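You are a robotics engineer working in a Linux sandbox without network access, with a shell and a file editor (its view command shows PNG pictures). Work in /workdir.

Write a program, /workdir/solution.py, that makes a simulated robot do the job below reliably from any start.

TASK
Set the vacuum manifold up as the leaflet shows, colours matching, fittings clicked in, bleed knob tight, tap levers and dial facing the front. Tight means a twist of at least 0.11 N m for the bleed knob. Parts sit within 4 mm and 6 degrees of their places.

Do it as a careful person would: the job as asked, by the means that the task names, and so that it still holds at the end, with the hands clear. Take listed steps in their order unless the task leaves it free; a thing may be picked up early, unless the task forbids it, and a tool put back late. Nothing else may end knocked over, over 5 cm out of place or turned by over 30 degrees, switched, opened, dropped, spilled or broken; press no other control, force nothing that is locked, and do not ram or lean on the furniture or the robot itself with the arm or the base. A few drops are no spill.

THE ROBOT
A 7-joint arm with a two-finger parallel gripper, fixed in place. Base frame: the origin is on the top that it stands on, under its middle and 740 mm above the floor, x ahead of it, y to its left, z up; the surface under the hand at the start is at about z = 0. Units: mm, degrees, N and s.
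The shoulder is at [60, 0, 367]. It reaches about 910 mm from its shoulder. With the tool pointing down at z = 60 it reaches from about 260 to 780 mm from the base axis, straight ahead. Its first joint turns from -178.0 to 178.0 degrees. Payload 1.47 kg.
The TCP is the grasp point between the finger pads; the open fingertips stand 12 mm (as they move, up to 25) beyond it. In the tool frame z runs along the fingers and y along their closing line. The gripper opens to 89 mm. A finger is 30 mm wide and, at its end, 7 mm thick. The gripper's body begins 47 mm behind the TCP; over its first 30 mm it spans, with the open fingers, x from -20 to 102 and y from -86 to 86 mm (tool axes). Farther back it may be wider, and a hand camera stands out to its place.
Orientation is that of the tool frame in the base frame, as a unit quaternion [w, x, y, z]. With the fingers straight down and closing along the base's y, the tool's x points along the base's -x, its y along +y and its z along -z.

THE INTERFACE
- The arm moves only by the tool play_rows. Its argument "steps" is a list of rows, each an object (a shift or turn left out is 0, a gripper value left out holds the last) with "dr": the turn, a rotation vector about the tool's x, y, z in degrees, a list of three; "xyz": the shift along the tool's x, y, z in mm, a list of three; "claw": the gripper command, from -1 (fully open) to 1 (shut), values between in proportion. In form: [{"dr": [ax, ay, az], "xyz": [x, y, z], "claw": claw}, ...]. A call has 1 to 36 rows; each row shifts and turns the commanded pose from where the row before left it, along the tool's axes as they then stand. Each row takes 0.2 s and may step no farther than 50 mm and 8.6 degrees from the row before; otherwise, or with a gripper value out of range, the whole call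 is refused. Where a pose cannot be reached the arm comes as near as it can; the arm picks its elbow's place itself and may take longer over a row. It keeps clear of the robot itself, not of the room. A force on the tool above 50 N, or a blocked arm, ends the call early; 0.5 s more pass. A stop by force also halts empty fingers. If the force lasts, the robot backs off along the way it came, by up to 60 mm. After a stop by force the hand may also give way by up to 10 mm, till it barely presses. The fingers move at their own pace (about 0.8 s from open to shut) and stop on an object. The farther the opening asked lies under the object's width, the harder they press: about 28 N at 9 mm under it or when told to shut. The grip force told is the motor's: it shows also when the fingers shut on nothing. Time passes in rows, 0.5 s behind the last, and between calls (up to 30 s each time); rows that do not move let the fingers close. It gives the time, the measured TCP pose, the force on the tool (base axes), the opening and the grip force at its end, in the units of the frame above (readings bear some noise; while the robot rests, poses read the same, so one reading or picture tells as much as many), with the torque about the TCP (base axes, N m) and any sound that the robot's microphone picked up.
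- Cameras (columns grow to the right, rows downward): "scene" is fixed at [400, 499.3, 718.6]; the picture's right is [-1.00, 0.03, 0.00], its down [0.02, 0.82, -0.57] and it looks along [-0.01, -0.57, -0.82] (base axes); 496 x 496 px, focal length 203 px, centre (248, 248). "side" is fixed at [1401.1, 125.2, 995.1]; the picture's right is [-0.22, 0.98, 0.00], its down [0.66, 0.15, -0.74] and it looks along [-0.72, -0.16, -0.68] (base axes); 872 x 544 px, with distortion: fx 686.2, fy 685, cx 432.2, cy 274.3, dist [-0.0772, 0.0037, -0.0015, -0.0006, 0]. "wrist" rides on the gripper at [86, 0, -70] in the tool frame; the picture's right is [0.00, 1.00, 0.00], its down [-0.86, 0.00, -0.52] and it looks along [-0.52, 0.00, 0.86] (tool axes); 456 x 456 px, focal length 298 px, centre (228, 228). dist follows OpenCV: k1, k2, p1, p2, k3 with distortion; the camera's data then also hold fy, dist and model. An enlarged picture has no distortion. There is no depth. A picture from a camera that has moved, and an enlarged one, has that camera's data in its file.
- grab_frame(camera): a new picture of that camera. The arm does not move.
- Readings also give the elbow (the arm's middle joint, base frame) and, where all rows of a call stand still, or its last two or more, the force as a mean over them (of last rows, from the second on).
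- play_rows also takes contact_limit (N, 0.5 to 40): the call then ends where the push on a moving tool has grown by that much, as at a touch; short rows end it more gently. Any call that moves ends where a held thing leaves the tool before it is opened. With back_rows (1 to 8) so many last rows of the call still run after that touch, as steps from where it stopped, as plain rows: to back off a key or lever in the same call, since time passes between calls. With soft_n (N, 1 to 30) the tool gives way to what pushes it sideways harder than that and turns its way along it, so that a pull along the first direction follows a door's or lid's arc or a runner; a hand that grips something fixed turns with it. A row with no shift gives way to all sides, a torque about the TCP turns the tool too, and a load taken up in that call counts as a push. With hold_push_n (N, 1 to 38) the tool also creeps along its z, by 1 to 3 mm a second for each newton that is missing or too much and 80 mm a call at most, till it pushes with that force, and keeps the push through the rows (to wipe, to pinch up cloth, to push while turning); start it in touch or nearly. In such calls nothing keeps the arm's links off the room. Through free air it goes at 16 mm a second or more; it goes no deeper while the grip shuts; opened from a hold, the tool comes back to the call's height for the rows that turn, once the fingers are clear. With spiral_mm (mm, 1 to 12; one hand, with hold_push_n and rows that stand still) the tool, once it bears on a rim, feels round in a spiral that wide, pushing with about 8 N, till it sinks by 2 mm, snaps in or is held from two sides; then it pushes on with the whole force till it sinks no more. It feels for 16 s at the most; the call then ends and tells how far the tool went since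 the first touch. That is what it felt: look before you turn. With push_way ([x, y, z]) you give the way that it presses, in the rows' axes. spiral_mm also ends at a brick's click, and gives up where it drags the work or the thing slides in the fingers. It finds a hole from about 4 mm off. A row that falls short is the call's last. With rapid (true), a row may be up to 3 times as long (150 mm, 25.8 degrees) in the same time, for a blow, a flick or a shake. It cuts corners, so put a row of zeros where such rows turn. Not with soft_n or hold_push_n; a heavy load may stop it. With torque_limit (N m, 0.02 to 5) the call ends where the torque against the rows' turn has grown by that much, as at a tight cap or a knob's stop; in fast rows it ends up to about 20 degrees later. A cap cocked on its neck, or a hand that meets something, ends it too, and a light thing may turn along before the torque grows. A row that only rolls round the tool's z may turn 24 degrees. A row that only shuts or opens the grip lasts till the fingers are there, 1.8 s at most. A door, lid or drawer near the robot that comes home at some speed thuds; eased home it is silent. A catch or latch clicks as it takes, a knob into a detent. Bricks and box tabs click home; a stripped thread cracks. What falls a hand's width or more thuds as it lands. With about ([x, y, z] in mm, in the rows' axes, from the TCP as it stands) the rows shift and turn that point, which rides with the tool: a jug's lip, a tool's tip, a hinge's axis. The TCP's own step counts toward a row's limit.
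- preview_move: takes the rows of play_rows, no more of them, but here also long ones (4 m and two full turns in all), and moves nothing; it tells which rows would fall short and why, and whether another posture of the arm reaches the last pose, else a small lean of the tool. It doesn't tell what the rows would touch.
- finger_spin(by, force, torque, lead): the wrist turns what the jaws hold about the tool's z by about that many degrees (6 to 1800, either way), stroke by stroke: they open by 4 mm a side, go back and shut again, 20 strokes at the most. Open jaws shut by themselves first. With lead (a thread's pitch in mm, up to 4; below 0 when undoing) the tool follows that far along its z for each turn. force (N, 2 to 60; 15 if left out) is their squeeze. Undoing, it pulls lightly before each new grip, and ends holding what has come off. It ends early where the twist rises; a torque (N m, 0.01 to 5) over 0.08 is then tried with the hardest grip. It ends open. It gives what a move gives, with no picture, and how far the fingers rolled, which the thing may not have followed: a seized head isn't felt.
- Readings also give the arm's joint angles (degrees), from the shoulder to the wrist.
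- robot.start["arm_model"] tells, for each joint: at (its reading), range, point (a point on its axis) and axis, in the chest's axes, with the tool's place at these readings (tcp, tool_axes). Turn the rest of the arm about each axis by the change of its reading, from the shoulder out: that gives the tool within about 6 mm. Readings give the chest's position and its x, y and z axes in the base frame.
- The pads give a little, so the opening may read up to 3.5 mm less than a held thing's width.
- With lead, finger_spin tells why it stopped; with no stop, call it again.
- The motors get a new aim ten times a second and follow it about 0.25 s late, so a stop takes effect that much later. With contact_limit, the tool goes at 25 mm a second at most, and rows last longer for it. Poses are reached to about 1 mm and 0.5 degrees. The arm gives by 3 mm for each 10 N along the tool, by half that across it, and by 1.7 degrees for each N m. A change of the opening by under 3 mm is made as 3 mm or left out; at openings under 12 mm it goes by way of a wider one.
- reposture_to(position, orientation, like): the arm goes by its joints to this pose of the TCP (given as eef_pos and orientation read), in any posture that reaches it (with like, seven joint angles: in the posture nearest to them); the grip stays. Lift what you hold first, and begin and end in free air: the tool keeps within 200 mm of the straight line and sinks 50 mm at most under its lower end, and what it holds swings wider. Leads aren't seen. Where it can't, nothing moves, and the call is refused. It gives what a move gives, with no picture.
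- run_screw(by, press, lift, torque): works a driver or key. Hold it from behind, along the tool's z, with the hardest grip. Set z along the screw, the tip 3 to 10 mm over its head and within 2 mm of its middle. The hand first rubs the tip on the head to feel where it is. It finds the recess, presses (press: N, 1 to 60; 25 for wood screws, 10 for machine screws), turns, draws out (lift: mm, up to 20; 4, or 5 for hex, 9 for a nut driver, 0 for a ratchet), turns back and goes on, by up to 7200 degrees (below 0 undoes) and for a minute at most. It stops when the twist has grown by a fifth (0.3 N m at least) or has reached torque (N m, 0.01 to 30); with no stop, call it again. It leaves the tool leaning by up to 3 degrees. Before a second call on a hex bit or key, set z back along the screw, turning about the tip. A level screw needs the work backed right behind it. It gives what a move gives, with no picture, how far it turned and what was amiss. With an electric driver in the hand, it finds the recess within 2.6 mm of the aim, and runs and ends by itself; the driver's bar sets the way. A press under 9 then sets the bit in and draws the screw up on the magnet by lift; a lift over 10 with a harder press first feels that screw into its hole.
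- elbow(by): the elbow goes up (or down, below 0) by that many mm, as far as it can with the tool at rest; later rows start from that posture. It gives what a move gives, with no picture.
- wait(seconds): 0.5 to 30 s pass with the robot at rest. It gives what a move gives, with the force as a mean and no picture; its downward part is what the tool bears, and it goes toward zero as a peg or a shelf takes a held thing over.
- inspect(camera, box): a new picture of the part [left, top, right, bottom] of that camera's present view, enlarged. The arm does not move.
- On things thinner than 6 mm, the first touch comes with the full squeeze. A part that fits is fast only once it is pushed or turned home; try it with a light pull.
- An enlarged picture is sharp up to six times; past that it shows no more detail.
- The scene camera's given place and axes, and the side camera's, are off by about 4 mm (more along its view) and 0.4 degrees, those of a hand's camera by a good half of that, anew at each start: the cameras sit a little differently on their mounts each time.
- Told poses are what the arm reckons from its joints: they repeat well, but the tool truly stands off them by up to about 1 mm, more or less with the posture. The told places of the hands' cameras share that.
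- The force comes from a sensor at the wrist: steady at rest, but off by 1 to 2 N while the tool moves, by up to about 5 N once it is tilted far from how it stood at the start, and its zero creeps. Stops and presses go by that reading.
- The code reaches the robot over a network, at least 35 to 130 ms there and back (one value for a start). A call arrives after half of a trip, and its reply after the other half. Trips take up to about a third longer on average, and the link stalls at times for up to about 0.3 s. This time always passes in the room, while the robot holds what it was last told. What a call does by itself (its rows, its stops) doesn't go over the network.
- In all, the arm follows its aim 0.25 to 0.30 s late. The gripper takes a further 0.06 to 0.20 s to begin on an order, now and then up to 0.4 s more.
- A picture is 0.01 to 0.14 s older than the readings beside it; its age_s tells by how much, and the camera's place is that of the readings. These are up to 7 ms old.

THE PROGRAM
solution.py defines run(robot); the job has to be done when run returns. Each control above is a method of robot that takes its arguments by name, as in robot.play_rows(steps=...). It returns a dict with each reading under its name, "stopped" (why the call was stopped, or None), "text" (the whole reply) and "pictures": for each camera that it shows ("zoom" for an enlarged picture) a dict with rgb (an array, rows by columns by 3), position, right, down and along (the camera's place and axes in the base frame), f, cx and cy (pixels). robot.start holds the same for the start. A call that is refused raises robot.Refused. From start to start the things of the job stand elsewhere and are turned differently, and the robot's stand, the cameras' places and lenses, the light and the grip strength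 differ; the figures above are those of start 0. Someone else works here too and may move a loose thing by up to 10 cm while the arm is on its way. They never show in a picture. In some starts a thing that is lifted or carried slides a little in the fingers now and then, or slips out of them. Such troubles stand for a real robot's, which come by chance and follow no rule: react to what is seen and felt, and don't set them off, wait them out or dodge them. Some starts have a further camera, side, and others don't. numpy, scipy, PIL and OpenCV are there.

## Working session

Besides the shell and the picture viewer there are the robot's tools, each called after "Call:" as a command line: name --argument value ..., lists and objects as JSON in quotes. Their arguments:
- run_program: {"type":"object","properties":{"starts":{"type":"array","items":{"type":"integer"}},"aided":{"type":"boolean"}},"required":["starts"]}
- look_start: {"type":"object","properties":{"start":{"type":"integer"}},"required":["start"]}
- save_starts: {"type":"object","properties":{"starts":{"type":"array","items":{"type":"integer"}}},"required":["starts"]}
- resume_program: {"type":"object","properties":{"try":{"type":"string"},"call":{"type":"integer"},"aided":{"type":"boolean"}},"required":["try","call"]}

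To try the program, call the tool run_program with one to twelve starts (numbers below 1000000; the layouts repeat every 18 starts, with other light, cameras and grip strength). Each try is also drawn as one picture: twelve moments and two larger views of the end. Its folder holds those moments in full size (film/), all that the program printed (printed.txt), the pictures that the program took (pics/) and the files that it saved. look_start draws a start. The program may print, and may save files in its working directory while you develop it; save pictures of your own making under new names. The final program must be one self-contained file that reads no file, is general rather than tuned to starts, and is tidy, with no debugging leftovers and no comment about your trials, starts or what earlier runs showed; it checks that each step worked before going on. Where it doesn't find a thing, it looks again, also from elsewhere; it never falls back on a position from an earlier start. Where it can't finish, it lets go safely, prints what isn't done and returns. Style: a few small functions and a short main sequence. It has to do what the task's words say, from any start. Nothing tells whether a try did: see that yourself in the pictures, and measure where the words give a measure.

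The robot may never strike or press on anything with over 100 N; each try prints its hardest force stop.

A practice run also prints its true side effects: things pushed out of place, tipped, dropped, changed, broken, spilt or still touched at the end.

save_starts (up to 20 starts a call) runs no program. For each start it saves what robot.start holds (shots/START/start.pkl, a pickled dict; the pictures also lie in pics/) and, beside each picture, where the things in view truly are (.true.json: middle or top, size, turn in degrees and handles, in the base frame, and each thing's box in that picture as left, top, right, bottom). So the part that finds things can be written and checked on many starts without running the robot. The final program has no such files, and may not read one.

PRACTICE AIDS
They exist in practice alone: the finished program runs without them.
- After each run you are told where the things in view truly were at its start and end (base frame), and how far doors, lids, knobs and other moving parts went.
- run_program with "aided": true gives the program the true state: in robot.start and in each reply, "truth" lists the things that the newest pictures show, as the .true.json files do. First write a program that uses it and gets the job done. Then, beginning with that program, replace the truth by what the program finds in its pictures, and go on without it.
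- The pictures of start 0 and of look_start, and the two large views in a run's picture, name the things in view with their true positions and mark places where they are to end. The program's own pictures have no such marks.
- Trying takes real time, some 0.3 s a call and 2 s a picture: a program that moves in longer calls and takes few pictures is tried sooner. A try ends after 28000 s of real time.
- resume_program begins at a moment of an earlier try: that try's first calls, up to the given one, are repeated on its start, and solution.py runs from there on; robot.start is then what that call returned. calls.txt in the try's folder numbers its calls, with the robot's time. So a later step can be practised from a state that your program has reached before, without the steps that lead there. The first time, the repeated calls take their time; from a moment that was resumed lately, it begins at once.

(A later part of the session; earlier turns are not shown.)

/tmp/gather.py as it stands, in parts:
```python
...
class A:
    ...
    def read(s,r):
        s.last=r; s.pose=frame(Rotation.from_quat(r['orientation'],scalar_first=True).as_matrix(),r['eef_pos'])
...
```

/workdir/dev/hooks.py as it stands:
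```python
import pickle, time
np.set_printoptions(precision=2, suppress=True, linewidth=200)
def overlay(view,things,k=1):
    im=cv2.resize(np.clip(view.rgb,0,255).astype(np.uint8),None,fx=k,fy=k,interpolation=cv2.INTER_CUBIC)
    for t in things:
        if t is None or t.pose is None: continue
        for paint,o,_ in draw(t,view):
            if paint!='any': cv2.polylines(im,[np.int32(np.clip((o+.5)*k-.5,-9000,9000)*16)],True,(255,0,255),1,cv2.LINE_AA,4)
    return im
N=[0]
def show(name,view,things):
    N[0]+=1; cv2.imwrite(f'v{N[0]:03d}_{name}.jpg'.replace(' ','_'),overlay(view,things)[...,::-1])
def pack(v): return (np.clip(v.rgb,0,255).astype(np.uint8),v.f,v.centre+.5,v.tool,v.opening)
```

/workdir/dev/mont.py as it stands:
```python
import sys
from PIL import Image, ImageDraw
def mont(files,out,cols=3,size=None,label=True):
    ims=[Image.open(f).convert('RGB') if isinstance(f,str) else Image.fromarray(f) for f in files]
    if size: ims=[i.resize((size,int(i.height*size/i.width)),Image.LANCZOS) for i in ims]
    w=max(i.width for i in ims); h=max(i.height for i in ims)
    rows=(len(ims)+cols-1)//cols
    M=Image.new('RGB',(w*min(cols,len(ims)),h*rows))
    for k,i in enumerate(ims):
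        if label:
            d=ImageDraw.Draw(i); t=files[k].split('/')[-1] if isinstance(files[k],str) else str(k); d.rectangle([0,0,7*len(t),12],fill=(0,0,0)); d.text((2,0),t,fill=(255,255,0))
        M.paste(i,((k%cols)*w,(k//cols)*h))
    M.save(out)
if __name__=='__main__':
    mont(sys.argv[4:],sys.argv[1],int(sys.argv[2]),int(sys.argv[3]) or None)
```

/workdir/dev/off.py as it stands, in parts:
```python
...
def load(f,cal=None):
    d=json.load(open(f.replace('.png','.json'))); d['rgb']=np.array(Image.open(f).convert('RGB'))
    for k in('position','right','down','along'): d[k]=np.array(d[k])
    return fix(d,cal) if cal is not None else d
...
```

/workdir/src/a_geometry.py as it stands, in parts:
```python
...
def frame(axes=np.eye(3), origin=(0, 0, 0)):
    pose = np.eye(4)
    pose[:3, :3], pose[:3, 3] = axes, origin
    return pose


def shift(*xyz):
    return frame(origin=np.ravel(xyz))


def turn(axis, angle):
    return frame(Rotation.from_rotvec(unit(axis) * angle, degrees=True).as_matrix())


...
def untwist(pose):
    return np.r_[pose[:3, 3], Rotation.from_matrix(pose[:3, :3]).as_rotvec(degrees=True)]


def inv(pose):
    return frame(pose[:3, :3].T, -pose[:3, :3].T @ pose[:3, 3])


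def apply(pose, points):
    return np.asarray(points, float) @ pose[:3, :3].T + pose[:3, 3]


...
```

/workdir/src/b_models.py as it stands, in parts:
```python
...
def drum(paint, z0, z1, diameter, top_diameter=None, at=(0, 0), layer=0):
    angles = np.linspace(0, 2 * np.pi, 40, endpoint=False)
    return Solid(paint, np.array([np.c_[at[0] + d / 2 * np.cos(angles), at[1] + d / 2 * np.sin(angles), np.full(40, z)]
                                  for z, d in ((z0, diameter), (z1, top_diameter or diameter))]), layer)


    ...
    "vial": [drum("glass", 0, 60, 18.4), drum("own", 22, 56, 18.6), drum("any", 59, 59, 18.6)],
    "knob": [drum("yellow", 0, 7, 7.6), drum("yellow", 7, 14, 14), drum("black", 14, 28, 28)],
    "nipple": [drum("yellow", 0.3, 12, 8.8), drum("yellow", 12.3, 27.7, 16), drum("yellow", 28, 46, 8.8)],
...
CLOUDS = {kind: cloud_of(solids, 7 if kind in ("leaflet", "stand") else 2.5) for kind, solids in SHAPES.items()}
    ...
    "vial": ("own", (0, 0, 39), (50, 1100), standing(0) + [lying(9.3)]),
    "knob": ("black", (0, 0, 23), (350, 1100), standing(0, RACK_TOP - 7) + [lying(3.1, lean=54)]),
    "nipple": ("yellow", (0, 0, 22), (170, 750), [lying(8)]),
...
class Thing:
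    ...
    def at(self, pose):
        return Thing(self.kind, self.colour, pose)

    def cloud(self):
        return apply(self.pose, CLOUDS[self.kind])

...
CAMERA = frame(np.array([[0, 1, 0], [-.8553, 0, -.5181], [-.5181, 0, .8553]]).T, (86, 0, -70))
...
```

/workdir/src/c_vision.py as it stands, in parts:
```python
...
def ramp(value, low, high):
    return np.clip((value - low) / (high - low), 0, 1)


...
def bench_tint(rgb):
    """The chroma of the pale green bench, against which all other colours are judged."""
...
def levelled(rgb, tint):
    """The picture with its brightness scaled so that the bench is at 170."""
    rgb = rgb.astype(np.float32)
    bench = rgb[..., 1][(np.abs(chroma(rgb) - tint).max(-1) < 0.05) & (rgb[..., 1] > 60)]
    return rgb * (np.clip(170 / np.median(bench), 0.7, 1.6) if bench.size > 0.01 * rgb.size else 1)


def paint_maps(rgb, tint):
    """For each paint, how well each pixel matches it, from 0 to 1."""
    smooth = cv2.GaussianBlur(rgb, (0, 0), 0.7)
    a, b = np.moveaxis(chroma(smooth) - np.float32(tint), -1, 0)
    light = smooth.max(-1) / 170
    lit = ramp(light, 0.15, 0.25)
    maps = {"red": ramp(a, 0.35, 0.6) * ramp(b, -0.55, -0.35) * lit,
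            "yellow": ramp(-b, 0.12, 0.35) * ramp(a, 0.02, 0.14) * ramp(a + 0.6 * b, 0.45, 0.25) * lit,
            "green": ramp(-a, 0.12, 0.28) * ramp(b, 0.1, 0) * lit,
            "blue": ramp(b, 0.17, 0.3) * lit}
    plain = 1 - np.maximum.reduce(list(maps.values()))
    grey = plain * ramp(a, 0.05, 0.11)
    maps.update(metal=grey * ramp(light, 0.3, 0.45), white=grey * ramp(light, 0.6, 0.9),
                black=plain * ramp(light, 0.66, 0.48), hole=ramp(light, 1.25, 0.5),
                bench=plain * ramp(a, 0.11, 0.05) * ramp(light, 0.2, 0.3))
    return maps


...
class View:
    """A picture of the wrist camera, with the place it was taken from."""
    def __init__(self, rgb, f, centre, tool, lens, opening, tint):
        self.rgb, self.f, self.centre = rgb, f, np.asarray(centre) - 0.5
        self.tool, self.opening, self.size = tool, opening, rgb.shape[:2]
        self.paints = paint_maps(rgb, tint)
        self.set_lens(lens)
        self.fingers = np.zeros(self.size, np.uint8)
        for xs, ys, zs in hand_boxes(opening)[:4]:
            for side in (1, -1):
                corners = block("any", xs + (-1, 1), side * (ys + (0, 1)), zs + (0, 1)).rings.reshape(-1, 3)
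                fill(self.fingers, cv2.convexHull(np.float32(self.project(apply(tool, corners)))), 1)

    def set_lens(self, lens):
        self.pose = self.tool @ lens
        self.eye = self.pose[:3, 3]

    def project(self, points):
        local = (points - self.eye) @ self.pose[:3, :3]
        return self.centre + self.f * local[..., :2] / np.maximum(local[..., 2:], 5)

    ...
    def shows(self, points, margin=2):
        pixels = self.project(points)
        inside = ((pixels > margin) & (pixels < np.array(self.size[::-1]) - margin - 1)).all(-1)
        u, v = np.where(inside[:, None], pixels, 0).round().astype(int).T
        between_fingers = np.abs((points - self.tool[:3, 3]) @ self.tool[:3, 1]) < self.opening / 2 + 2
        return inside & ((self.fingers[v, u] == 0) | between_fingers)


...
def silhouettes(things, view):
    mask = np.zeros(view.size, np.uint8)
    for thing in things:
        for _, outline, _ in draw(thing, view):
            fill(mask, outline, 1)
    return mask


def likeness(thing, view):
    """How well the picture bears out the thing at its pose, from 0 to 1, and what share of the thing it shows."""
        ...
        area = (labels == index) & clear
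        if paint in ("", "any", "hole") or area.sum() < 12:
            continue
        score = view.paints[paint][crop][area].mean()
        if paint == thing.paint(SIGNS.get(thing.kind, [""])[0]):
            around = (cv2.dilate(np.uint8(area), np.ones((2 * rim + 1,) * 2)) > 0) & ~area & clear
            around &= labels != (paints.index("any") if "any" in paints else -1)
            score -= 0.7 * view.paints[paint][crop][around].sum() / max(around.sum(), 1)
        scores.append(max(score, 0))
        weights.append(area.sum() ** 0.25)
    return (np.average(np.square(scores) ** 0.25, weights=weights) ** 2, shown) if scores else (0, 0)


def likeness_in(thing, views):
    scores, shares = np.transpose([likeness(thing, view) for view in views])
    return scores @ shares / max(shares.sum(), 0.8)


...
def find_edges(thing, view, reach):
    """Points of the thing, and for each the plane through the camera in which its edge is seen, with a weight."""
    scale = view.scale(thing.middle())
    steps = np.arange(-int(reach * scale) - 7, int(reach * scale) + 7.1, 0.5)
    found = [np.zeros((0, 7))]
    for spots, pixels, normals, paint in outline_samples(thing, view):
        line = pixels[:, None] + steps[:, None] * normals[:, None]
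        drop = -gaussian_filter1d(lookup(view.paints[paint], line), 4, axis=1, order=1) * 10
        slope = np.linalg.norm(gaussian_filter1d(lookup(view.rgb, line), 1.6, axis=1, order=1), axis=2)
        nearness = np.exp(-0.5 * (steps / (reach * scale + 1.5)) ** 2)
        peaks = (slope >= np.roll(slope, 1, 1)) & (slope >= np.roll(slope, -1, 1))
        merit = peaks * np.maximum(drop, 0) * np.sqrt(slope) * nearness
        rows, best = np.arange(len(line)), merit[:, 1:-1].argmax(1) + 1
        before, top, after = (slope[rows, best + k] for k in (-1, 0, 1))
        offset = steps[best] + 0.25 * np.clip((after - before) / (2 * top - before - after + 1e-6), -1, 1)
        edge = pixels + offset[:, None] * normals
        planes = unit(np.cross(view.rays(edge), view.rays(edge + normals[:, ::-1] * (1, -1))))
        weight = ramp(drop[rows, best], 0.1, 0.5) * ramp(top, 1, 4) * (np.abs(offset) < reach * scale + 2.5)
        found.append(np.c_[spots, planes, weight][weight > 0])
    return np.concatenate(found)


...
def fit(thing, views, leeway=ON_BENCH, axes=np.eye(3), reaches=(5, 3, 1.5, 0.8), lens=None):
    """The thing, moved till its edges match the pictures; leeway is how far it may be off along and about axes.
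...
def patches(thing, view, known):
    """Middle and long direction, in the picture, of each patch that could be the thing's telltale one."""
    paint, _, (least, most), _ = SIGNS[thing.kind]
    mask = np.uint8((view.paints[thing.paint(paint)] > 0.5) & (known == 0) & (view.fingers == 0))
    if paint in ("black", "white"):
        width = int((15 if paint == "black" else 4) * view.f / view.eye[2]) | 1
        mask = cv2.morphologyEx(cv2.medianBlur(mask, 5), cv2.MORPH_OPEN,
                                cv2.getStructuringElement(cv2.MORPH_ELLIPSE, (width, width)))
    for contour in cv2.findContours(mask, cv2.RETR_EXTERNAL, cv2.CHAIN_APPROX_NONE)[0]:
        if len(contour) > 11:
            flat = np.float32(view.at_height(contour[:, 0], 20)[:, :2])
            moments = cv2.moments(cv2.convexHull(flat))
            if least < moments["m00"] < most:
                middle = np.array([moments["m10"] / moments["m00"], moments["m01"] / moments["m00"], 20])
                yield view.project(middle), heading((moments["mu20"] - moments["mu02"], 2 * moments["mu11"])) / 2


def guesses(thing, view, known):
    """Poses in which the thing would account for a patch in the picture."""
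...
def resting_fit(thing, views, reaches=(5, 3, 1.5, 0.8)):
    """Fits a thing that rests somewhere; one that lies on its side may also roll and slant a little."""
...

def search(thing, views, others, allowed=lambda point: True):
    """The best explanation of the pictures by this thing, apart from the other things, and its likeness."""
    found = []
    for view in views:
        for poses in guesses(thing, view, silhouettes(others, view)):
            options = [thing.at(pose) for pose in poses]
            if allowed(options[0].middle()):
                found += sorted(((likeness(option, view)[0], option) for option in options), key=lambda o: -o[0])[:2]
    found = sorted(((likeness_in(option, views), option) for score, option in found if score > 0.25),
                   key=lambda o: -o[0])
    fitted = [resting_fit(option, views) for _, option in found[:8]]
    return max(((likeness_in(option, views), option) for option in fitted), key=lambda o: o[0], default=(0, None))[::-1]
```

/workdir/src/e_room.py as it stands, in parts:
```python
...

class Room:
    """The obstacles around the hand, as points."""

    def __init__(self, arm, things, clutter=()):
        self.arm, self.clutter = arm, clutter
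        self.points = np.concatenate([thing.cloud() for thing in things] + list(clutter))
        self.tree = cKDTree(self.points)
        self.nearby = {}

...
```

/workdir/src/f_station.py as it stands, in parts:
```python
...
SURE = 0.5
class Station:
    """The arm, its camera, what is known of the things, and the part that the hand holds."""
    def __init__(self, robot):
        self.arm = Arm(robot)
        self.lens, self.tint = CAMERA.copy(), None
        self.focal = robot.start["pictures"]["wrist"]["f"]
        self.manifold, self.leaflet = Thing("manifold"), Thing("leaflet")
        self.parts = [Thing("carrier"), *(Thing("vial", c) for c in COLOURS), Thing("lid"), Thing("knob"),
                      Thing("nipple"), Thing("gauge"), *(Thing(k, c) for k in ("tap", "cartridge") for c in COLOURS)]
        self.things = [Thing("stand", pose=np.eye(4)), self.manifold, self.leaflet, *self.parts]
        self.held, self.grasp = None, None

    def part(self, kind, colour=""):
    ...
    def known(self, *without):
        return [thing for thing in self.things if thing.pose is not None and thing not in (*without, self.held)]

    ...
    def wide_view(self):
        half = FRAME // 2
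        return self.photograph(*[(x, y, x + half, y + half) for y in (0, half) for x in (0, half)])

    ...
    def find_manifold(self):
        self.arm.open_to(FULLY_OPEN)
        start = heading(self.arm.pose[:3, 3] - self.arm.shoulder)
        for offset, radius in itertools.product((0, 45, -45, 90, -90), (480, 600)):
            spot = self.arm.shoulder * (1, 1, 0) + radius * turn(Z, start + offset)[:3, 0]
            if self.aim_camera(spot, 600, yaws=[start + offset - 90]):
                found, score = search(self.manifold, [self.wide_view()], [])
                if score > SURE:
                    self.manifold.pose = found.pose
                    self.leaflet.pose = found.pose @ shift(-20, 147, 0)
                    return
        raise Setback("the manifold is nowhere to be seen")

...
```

View /tmp/m.png

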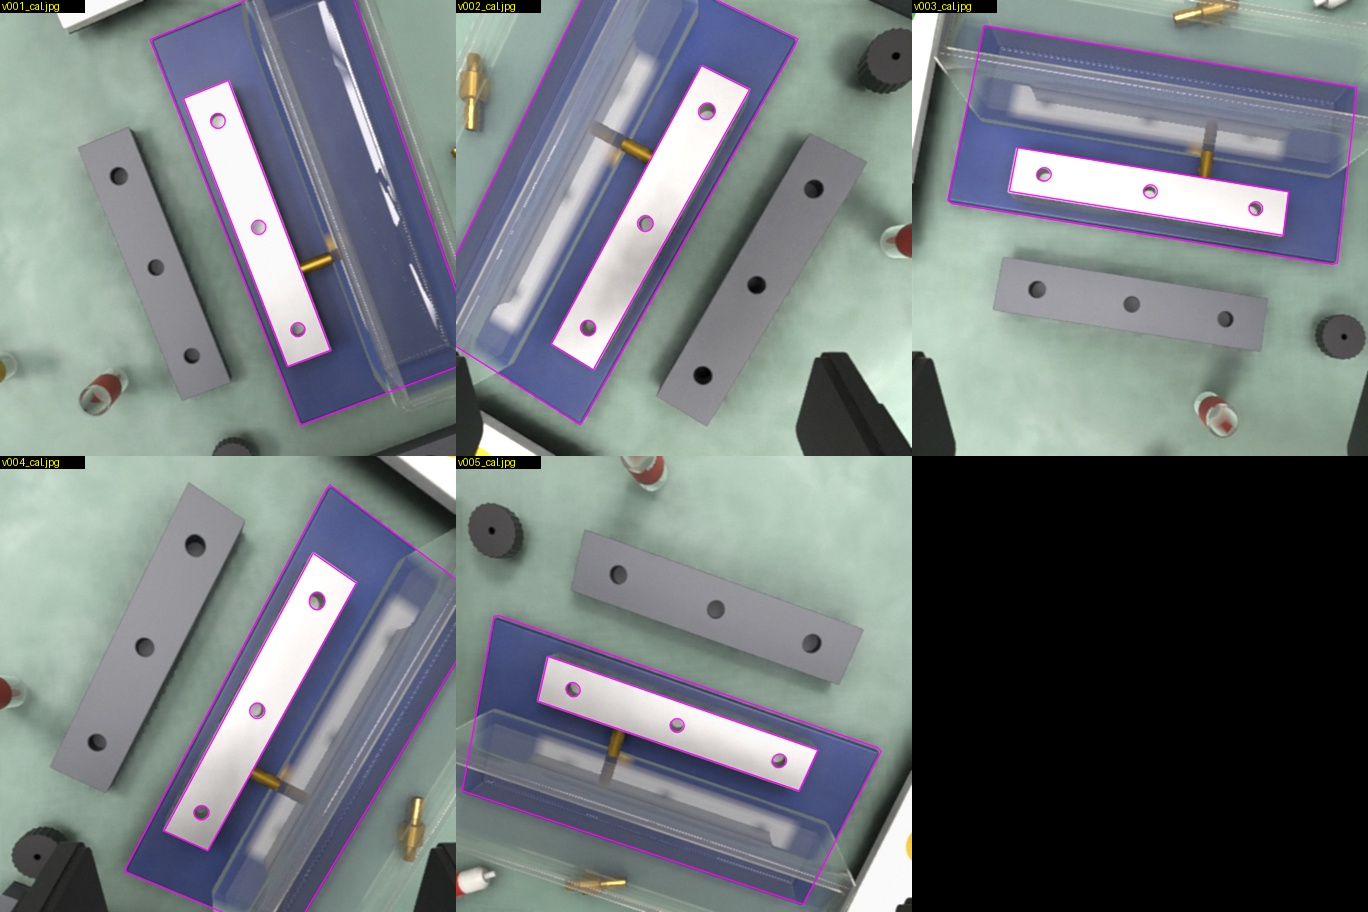

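```bash
cd /workdir && python3 - <<'E'
s=open('src/c_vision.py').read()
s=s.replace('''def paint_maps(rgb, tint):
    """For each paint''','''def surround(light, scale):
    """The brightness with every dark spot filled in that is under 50 mm long, given the pixels per mm."""
    small = cv2.resize(light, None, fx=0.5 / scale, fy=0.5 / scale, interpolation=cv2.INTER_AREA)
    filled = []
    for angle in range(0, 180, 10):
        end = np.round(12 * turn(Z, angle)[:2, 0]).astype(int)
        line = cv2.line(np.zeros((25, 25), np.uint8), (12 - end).tolist(), (12 + end).tolist(), 1)
        filled.append(cv2.erode(cv2.dilate(small, line | line[::-1, ::-1]), line | line[::-1, ::-1]))
    return cv2.resize(cv2.erode(np.min(filled, axis=0), np.ones((3, 3))), light.shape[::-1])


def paint_maps(rgb, tint, scale):
    """For each paint''')
s=s.replace('''                bench=plain''','''                dark=np.maximum(grey * ramp(light / (surround(light, scale) + 0.01), 0.95, 0.85),
                                plain * ramp(light, 0.45, 0.3)),
                bench=plain''')
s=s.replace('''        self.paints = paint_maps(rgb, tint)
        self.set_lens(lens)
''','''        self.set_lens(lens)
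        self.paints = paint_maps(rgb, tint, max(0.5, f / self.eye[2]))
''')
s=s.replace('''    if paint in ("black", "white"):
        width = int((15 if paint == "black" else 4)''','''    if paint in ("dark", "white"):
        width = int((15 if paint == "dark" else 4)''')
i=s.index('def search(')
s=s[:i]+'''def sightings(thing, views, others, allowed=lambda thing: True):
    """The likeliest poses of the thing in the pictures, apart from the other things, as (likeness, thing)."""
    found = []
    for view in views:
        for poses in guesses(thing, view, silhouettes(others, view)):
            options = [thing.at(pose) for pose in poses]
            if allowed(options[0]):
                found += ranked((likeness(option, view)[0], option) for option in options)[:2]
    distinct = []
    for _, option in ranked((likeness_in(option, views), option) for score, option in found if score > 0.25):
        if all(np.abs(untwist(inv(option.pose) @ other.pose) / (3, 3, 3, 20, 20, 20)).max() > 1 for other in distinct):
            distinct.append(option)
    fitted = [resting_fit(option, views) for option in distinct[:8]]
    return ranked((likeness_in(option, views), option) for option in fitted)
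'''
s=s.replace('''def likeness_in(thing, views):
''','''def ranked(scored):
    return sorted(scored, key=lambda item: -item[0])


def likeness_in(thing, views):
''')
s=s.replace('''def likeness_in(thing, views):
    scores, shares = np.transpose([likeness(thing, view) for view in views])
    return scores @ shares / max(shares.sum(), 0.8)''','''def likeness_in(thing, views):
    """The likeness over several pictures; one that disagrees counts for less, as something may be in the way."""
    scores, shares = np.transpose([likeness(thing, view) for view in views])
    return np.sqrt(scores ** 2 @ shares / max(shares.sum(), 0.8))''')
s=s.replace('''    scale = view.scale(thing.middle())
    steps =''','''    if not view.shows(thing.cloud()[::20]).any():
        return np.zeros((0, 7))
    scale = view.scale(thing.middle())
    steps =''')
open('src/c_vision.py','w').write(s)
s=open('src/b_models.py').read()
s=s.replace('drum("black", 14, 28, 28)','drum("dark", 14, 28, 28)').replace('"knob": ("black",','"knob": ("dark",')
open('src/b_models.py','w').write(s)
s=open('src/f_station.py').read()
s=s.replace('''                found, score = search(self.manifold, [self.wide_view()], [])
                if score > SURE:
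                    self.manifold.pose = found.pose
                    self.leaflet.pose = found.pose @ shift(-20, 147, 0)
                    return''','''                for score, found in sightings(self.manifold, [self.wide_view()], []):
                    if score > SURE:
                        self.manifold.pose = found.pose
                        self.leaflet.pose = found.pose @ shift(-20, 147, 0)
                        return''')
s+='''
    def belongs(self, thing):
        """Whether a thing lies at this station; the bench goes on to others with parts of their own."""
        x, y, _ = apply(inv(self.manifold.pose), thing.middle())
        return (-460 if thing.kind in ("lid", "carrier") else -340) < x < 580 and -420 < y < 340

    def identify(self, parts, views):
        """Looks for these parts in the pictures, giving each patch to the likeliest; returns those found."""
        placed = []
        for group in ([p for p in parts if p.kind in ("lid", "carrier")], parts):
            others = [thing for thing in self.known(self.manifold) if thing not in parts or thing in placed]
            for score, found, part in ranked((*sighting, part) for part in group if part not in placed
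                                             for sighting in sightings(part, views, others, self.belongs)):
                if score > SURE and part not in placed and not any(overlap(found, other) for other in placed):
                    part.pose = found.pose
                    placed.append(part)
                    self.scores[str(part)] = score
        return placed
'''
s=s.replace('self.held, self.grasp = None, None','self.held, self.grasp = None, None\n        self.scores = {}')
open('src/f_station.py','w').write(s)
s=open('src/e_room.py').read()
s=s.replace('''class Room:''','''def overlap(thing, other):
    """Whether one of two things has its middle within the other's bounds."""
    for a, b in ((thing, other), (other, thing)):
        middle = apply(inv(b.pose), a.middle())
        if ((middle > CLOUDS[b.kind].min(0) - 2) & (middle < CLOUDS[b.kind].max(0) + 2)).all():
            return True
    return False


class Room:''')
open('src/e_room.py','w').write(s)
E
cat > dev/tv.py <<'E'
import sys,pickle,glob,json,time
for f in sorted(glob.glob('/workdir/src/*.py')): exec(compile(open(f).read(),f,'exec'))
exec(open('/workdir/dev/hooks.py').read())
sys.path.insert(0,'/workdir/dev')
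from mont import mont
TRUTH=json.load(open('/workdir/dev/truth.json'))
def mk(tiles,tint,lens=CAMERA,opening=88.8):
    p=tiles[0]; tool=frame(np.stack([p['right'],p['down'],p['along']],1),p['position'])@inv(CAMERA)
    t=[levelled(q['rgb'],tint) for q in tiles]
    rgb=t[0] if len(t)==1 else np.concatenate([np.concatenate(t[:2],1),np.concatenate(t[2:],1)])
    return View(rgb,p['f'],(p['cx'],p['cy']),tool,lens,opening,tint)
def unpack(p,lens,tint): return View(p[0].astype(np.float32),p[1],p[2],p[3],lens,p[4],tint)
NAMES={'carrier':'vial carrier','lid':'manifold lid','nipple':'brass hose nipple','gauge':'small dial gauge'}
def truth_err(s,t):
    n=NAMES.get(t.kind,str(t)); T=TRUTH[str(int(s)%18)]
    if n not in T: return None
    return t.middle()-T[n]['centre']
class FakeRobot:
    def __init__(s,n): s.start=pickle.load(open(f'/workdir/shots/{int(n)%18}/start.pkl','rb'))
E
cat > /tmp/t1.py <<'E'
exec(open('/workdir/dev/tv.py').read())
for f in sorted(glob.glob('runs/00[89]_start*/survey.pkl')):
    n=f.split('start')[1].split('/')[0]
    if len(sys.argv)>1 and n not in sys.argv[1:]: continue
    d=pickle.load(open(f,'rb')); t0=time.time(); s=Station(FakeRobot(n))
    if 'first' in d:
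        tint=bench_tint(d['first']['rgb']); views=[mk(d[u],tint) for u in(-230,50,330)]
        s.manifold.pose=sightings(s.manifold,views,[])[0][1].pose
    else:
        views=[unpack(p,d['lens'],d['tint']) for p in d['views']]; s.manifold.pose=d['M']; tint=d['tint']
    s.leaflet.pose=s.manifold.pose@shift(-20,147,0)
    s.leaflet.pose=fit(s.leaflet,views,(40,30,.05,.02,.02,5),reaches=(50,30,20,10,5,2)).pose
    print('==',n,tint,'leaflet',untwist(inv(s.manifold.pose)@s.leaflet.pose)); s.identify(s.parts,views); out=[]
    for t in s.parts:
        if t.pose is None: out.append(f'{t} NONE'); continue
        e=truth_err(n,t); out.append(f'{t.colour[:1]}{t.kind[:4]} {s.scores[str(t)]:.2f}'+(f' !!{np.linalg.norm(e[:2]):.0f}' if e is not None and np.linalg.norm(e[:2])>7 else '')+(f' {apply(inv(s.manifold.pose),t.middle()).round()}' if e is None else ''))
    print('  ','; '.join(out),'t',round(time.time()-t0))
    mont([overlay(v,s.things) for v in views],f'/tmp/o{n}.png',3,640)
    pickle.dump([t.pose for t in s.things],open(f'/tmp/poses{n}.pkl','wb'))
E
python3 /tmp/t1.py
```

```text
== 1 [-0.13 -0.15] leaflet [-17.94 144.24   0.    -0.    -0.    -1.7 ]
   carr 0.83; rvial 0.78 !!257; yvial 0.77 !!355; gvial 0.83 !!209; bvial 0.86 !!145; lid 0.83; knob NONE; nipp 0.78; gaug 0.83; rtap 0.85; ytap 0.88; gtap 0.88; btap 0.64; red cartridge NONE; yellow cartridge NONE; green cartridge NONE; bcart 0.56 !!334 t 9
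== 11 [-0.12 -0.11] leaflet [ -7.65 147.18   0.01  -0.    -0.    -2.05]
   carr 0.79; rvial 0.85 !!112; yvial 0.87 !!255; gvial 0.86 !!271; bvial 0.61; lid 0.84; knob 0.57 [ 105. -123.   14.]; nipp 0.56; gaug 0.83; rtap 0.89; ytap 0.81; gtap 0.85; btap 0.83; red cartridge NONE; yellow cartridge NONE; green cartridge NONE; bcart 0.86 t 9
== 13 [-0.16 -0.06] leaflet [-29.95 152.64   0.02  -0.    -0.    -1.56]
   carrier NONE; rvial 0.85 !!465; yvial 0.77 !!294; gvial 0.86 !!243; bvial 0.65; lid 0.84; knob 0.57 [  -0. -154.   25.]; nipp 0.79; gaug 0.87; rtap 0.86; ytap 0.85; gtap 0.80; btap 0.67; red cartridge NONE; yellow cartridge NONE; green cartridge NONE; bcart 0.80 t 9
== 14 [-0.11 -0.14] leaflet [-45.43 131.     0.01  -0.     0.01  -0.99]
   carr 0.76; rvial 0.88 !!489; yvial 0.81 !!186; gvial 0.84 !!394; bvial 0.90 !!390; lid 0.86; knob 0.72 [ 119. -128.   14.]; nipp 0.75; gaug 0.84; rtap 0.90; ytap 0.93; gtap 0.87; btap 0.86; red cartridge NONE; yellow cartridge NONE; green cartridge NONE; blue cartridge NONE t 8
== 2 [-0.12 -0.08] leaflet [-26.65 145.28   0.     0.     0.     0.77]
   carrier NONE; rvial 0.86 !!338; yvial 0.88 !!386; gvial 0.89 !!325; bvial 0.91 !!325; lid 0.88; knob 0.66 [ 121. -149.   14.]; nipp 0.77; gaug 0.86; rtap 0.89; ytap 0.91; gtap 0.87; btap 0.71; red cartridge NONE; yellow cartridge NONE; green cartridge NONE; blue cartridge NONE t 9
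== 3 [-0.21 -0.06] leaflet [-53.97 142.5    0.01   0.     0.    -0.02]
   carrier NONE; rvial 0.88 !!228; yvial 0.78; gvial 0.72; bvial 0.89 !!332; lid 0.89; knob 0.61 [  44. -153.   11.]; nipp 0.75; gaug 0.83; rtap 0.92; ytap 0.94; gtap 0.89; btap 0.79; red cartridge NONE; ycart 0.88; gcart 0.85; bcart 0.56 !!160 t 9
== 5 [-0.16 -0.12] leaflet [-10.99 143.04  -0.     0.     0.    -3.71]
   carr 0.77; rvial 0.74 !!349; yvial 0.90 !!130; gvial 0.88 !!44; bvial 0.92 !!131; lid 0.84; knob 0.74 [  55. -114.   14.]; nipp 0.81; gaug 0.87; rtap 0.84; ytap 0.79; gtap 0.83; btap 0.81; red cartridge NONE; yellow cartridge NONE; green cartridge NONE; blue cartridge NONE t 9
== 8 [-0.18 -0.08] leaflet [-10.16 150.35  -0.    -0.    -0.    -0.28]
   carr 0.75; rvial 0.81 !!653; yvial 0.89 !!596; gvial 0.84 !!313; bvial 0.72 !!341; lid 0.79; knob NONE; nipp 0.74; gaug 0.83; rtap 0.83; ytap 0.85; gtap 0.53; btap 0.70; red cartridge NONE; yellow cartridge NONE; green cartridge NONE; blue cartridge NONE t 8
== 0 [-0.11 -0.08] leaflet [-40.32 152.59   0.     0.    -0.01  -1.95]
   carr 0.79; red vial NONE; yellow vial NONE; gvial 0.86 !!103; bvial 0.87 !!124; lid 0.90; knob 0.54 [ 132. -134.   14.]; nipp 0.70; gaug 0.88; rtap 0.86; ytap 0.81; gtap 0.75; btap 0.76; rcart 0.87; ycart 0.88; green cartridge NONE; blue cartridge NONE t 18
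```

```bash
cd /workdir && python3 - <<'E'
s=open('src/f_station.py').read()
s=s.replace('''        for group in ([p for p in parts if p.kind in ("lid", "carrier")], parts):
''','''        for group in ([p for p in parts if p.kind in ("lid", "carrier", "cartridge")], parts):
''')
open('src/f_station.py','w').write(s)
s=open('src/c_vision.py').read()
s=s.replace('''        scores.append(max(score, 0))''','''        scores.append(max(score, 0.05))''')
s=s.replace('''(np.average(np.square(scores) ** 0.25, weights=weights) ** 2, shown)''','''(np.exp(np.average(np.log(scores), weights=weights)), shown)''')
open('src/c_vision.py','w').write(s)
E
python3 /tmp/t1.py; cat > /tmp/t2.py <<'E'
exec(open('/workdir/dev/tv.py').read())
ims=[]
for n,k in (('1',(55,-125)),('8',(100,-130)),('13',(0,-154)),('3',(44,-153)),('11',(105,-123)),('5',(55,-114))):
    d=pickle.load(open(f'runs/008_start{n}/survey.pkl','rb')); tint=bench_tint(d['first']['rgb']); v=mk(d[50],tint); P=pickle.load(open(f'/tmp/poses{n}.pkl','rb'))
    u=v.project(apply(P[1],(*k,20))).astype(int); c=np.s_[u[1]-80:u[1]+80,u[0]-80:u[0]+80]
    o=overlay(v,[Thing('knob',pose=P[9])])
    ims.append(np.hstack([np.uint8(np.clip(v.rgb[c],0,255)),o[c],np.uint8(255*v.paints['dark'][c])[...,None].repeat(3,2)]))
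mont(ims,'/tmp/m.png',2,800)
E
python3 /tmp/t2.py
```

```text
== 1 [-0.13 -0.15] leaflet [-17.94 144.24   0.    -0.    -0.    -1.7 ]
   carr 0.83; rvial 0.57; yvial 0.82; gvial 0.74; bvial 0.67; lid 0.82; knob NONE; nipp 0.78; gaug 0.82; rtap 0.85; ytap 0.88; gtap 0.88; btap 0.63; rcart 0.71; ycart 0.74; gcart 0.83; bcart 0.80 t 6
== 11 [-0.12 -0.11] leaflet [ -7.65 147.18   0.01  -0.    -0.    -2.05]
   carr 0.79; red vial NONE; yvial 0.72; gvial 0.59; bvial 0.61; lid 0.83; knob 0.57 [ 105. -123.   14.]; nipp 0.56; gaug 0.83; rtap 0.89; ytap 0.81; gtap 0.85; btap 0.83; rcart 0.81; ycart 0.86; gcart 0.83; bcart 0.86 t 8
== 13 [-0.16 -0.06] leaflet [-29.95 152.64   0.02  -0.    -0.    -1.56]
   carrier NONE; rvial 0.52; yvial 0.55; green vial NONE; bvial 0.65; lid 0.84; knob 0.57 [  -0. -154.   25.]; nipp 0.79; gaug 0.87; rtap 0.86; ytap 0.85; gtap 0.80; btap 0.67; rcart 0.82; ycart 0.76; gcart 0.77; bcart 0.80 t 7
== 14 [-0.11 -0.14] leaflet [-45.43 131.     0.01  -0.     0.01  -0.99]
   carr 0.76; rvial 0.51 !!24; yvial 0.61; gvial 0.74; bvial 0.59; lid 0.85; knob 0.72 [ 119. -128.   14.]; nipp 0.75; gaug 0.83; rtap 0.90; ytap 0.93; gtap 0.87; btap 0.86; rcart 0.87; ycart 0.81; gcart 0.68; bcart 0.84 t 6
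== 2 [-0.12 -0.08] leaflet [-26.65 145.28   0.     0.     0.     0.77]
   carrier NONE; rvial 0.58; yvial 0.75; gvial 0.75; bvial 0.76; lid 0.88; knob 0.66 [ 121. -149.   14.]; nipp 0.77; gaug 0.86; rtap 0.89; ytap 0.91; gtap 0.87; btap 0.70; rcart 0.81; ycart 0.80; gcart 0.82; bcart 0.86 t 7
== 3 [-0.21 -0.06] leaflet [-53.97 142.5    0.01   0.     0.    -0.02]
   carrier NONE; rvial 0.55; yvial 0.78; gvial 0.72; bvial 0.67; lid 0.88; knob 0.60 [  44. -153.   11.]; nipp 0.75; gaug 0.83; rtap 0.92; ytap 0.94; gtap 0.89; btap 0.79; rcart 0.80; ycart 0.88; gcart 0.85; bcart 0.88 t 9
== 5 [-0.16 -0.12] leaflet [-10.99 143.04  -0.     0.     0.    -3.71]
   carr 0.77; rvial 0.63; yvial 0.79; gvial 0.74; blue vial NONE; lid 0.83; knob 0.74 [  55. -114.   14.]; nipp 0.81; gaug 0.87; rtap 0.83; ytap 0.79; gtap 0.83; btap 0.81; rcart 0.74; ycart 0.84 !!17; gcart 0.74; bcart 0.85 t 8
== 8 [-0.18 -0.08] leaflet [-10.16 150.35  -0.    -0.    -0.    -0.28]
   carr 0.75; rvial 0.75; yvial 0.71; green vial NONE; bvial 0.78; lid 0.79; knob NONE; nipp 0.74; gaug 0.82; rtap 0.83; ytap 0.85; gtap 0.52; btap 0.69; rcart 0.77; ycart 0.84; gcart 0.71; bcart 0.69 t 8
== 0 [-0.11 -0.08] leaflet [-40.32 152.59   0.     0.    -0.01  -1.95]
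   carr 0.79; rvial 0.62; yellow vial NONE; gvial 0.63; blue vial NONE; lid 0.90; knob 0.53 [ 132. -134.   14.]; nipp 0.70; gaug 0.87; rtap 0.85; ytap 0.80; gtap 0.74; btap 0.75; rcart 0.87; ycart 0.88; gcart 0.82; bcart 0.78 t 17
```

View /tmp/m.png

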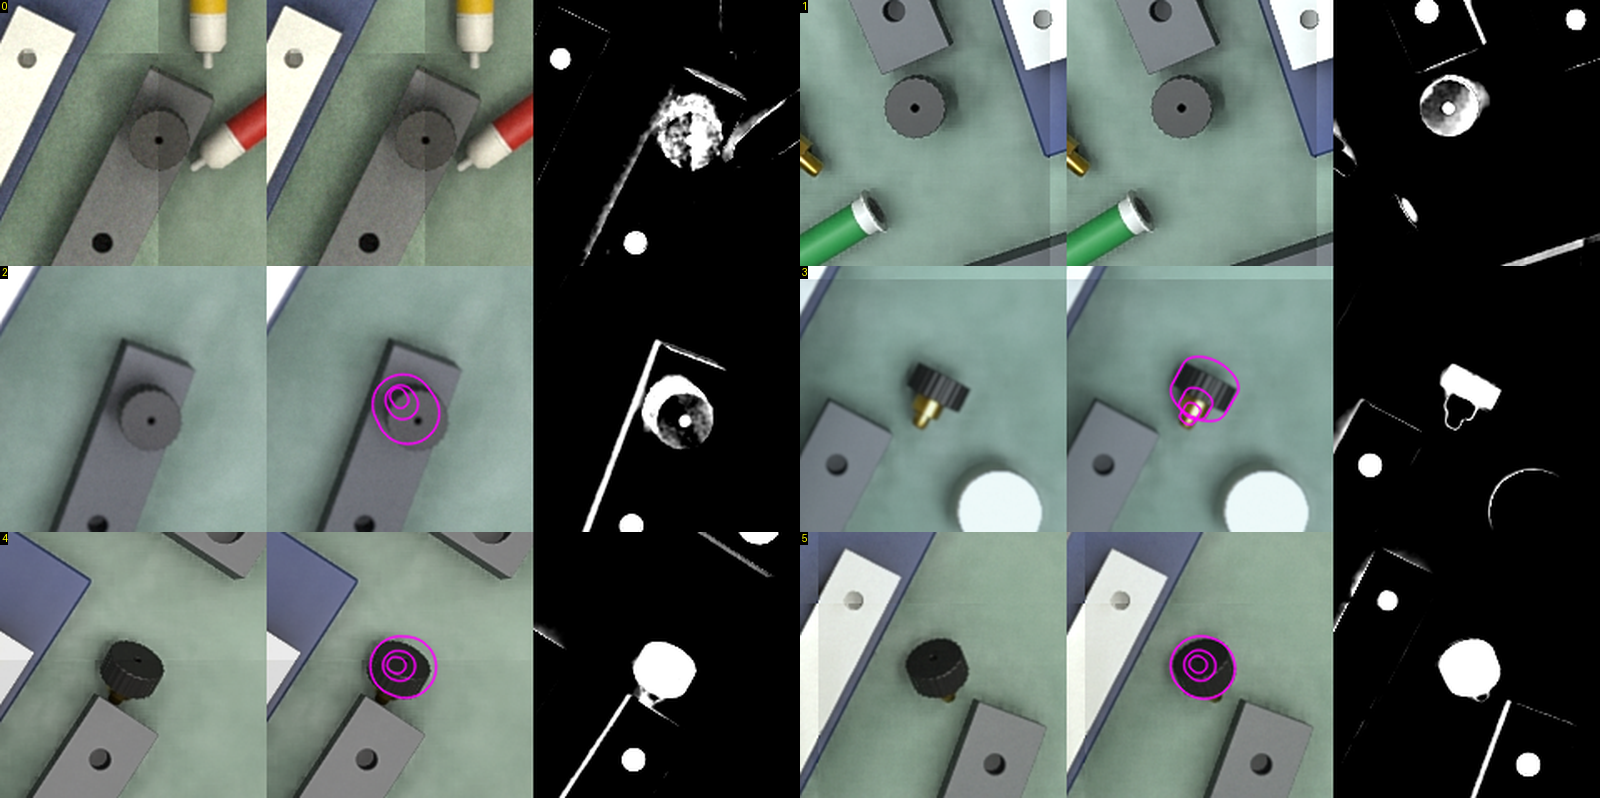

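```bash
cd /workdir && cat > /tmp/t2.py <<'E'
exec(open('/workdir/dev/tv.py').read())
ims=[]
def crop(n,name,idx,paint,r=45):
    f=glob.glob(f'runs/00[89]_start{n}/survey.pkl')[0]; d=pickle.load(open(f,'rb')); P=pickle.load(open(f'/tmp/poses{n}.pkl','rb'))
    if 'first' in d: tint=bench_tint(d['first']['rgb']); vs=[mk(d[u],tint) for u in(-230,50,330)]
    else: vs=[unpack(p,d['lens'],d['tint']) for p in d['views']]
    c0=np.array(TRUTH[n][name]['centre'],float); k=0
    for v in vs:
        if not v.shows(c0[None],r+2)[0] or k>1: continue
        k+=1; u=v.project(c0).astype(int); c=np.s_[u[1]-r:u[1]+r,u[0]-r:u[0]+r]
        t=Thing(name.split()[1],name.split()[0],P[idx]); o=overlay(v,[t],2)[2*(u[1]-r):2*(u[1]+r),2*(u[0]-r):2*(u[0]+r)]
        ims.append(np.hstack([o,cv2.resize(np.uint8(255*v.paints[paint][c])[...,None].repeat(3,2),None,fx=2,fy=2)]))
crop('0','yellow vial',5,'yellow');crop('0','blue vial',7,'blue');crop('11','red vial',4,'red');crop('13','green vial',6,'green');crop('5','blue vial',7,'blue');crop('8','green vial',6,'green');crop('14','red vial',4,'red')
crop('5','yellow cartridge',17,'yellow',60);crop('8','green tap',14,'green',30);crop('1','blue tap',15,'blue',30);crop('13','blue tap',15,'blue',30);crop('2','blue tap',15,'blue',30)
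mont(ims,'/tmp/m.png',4,400)
E
python3 /tmp/t2.py
```

```text
(no output)
```

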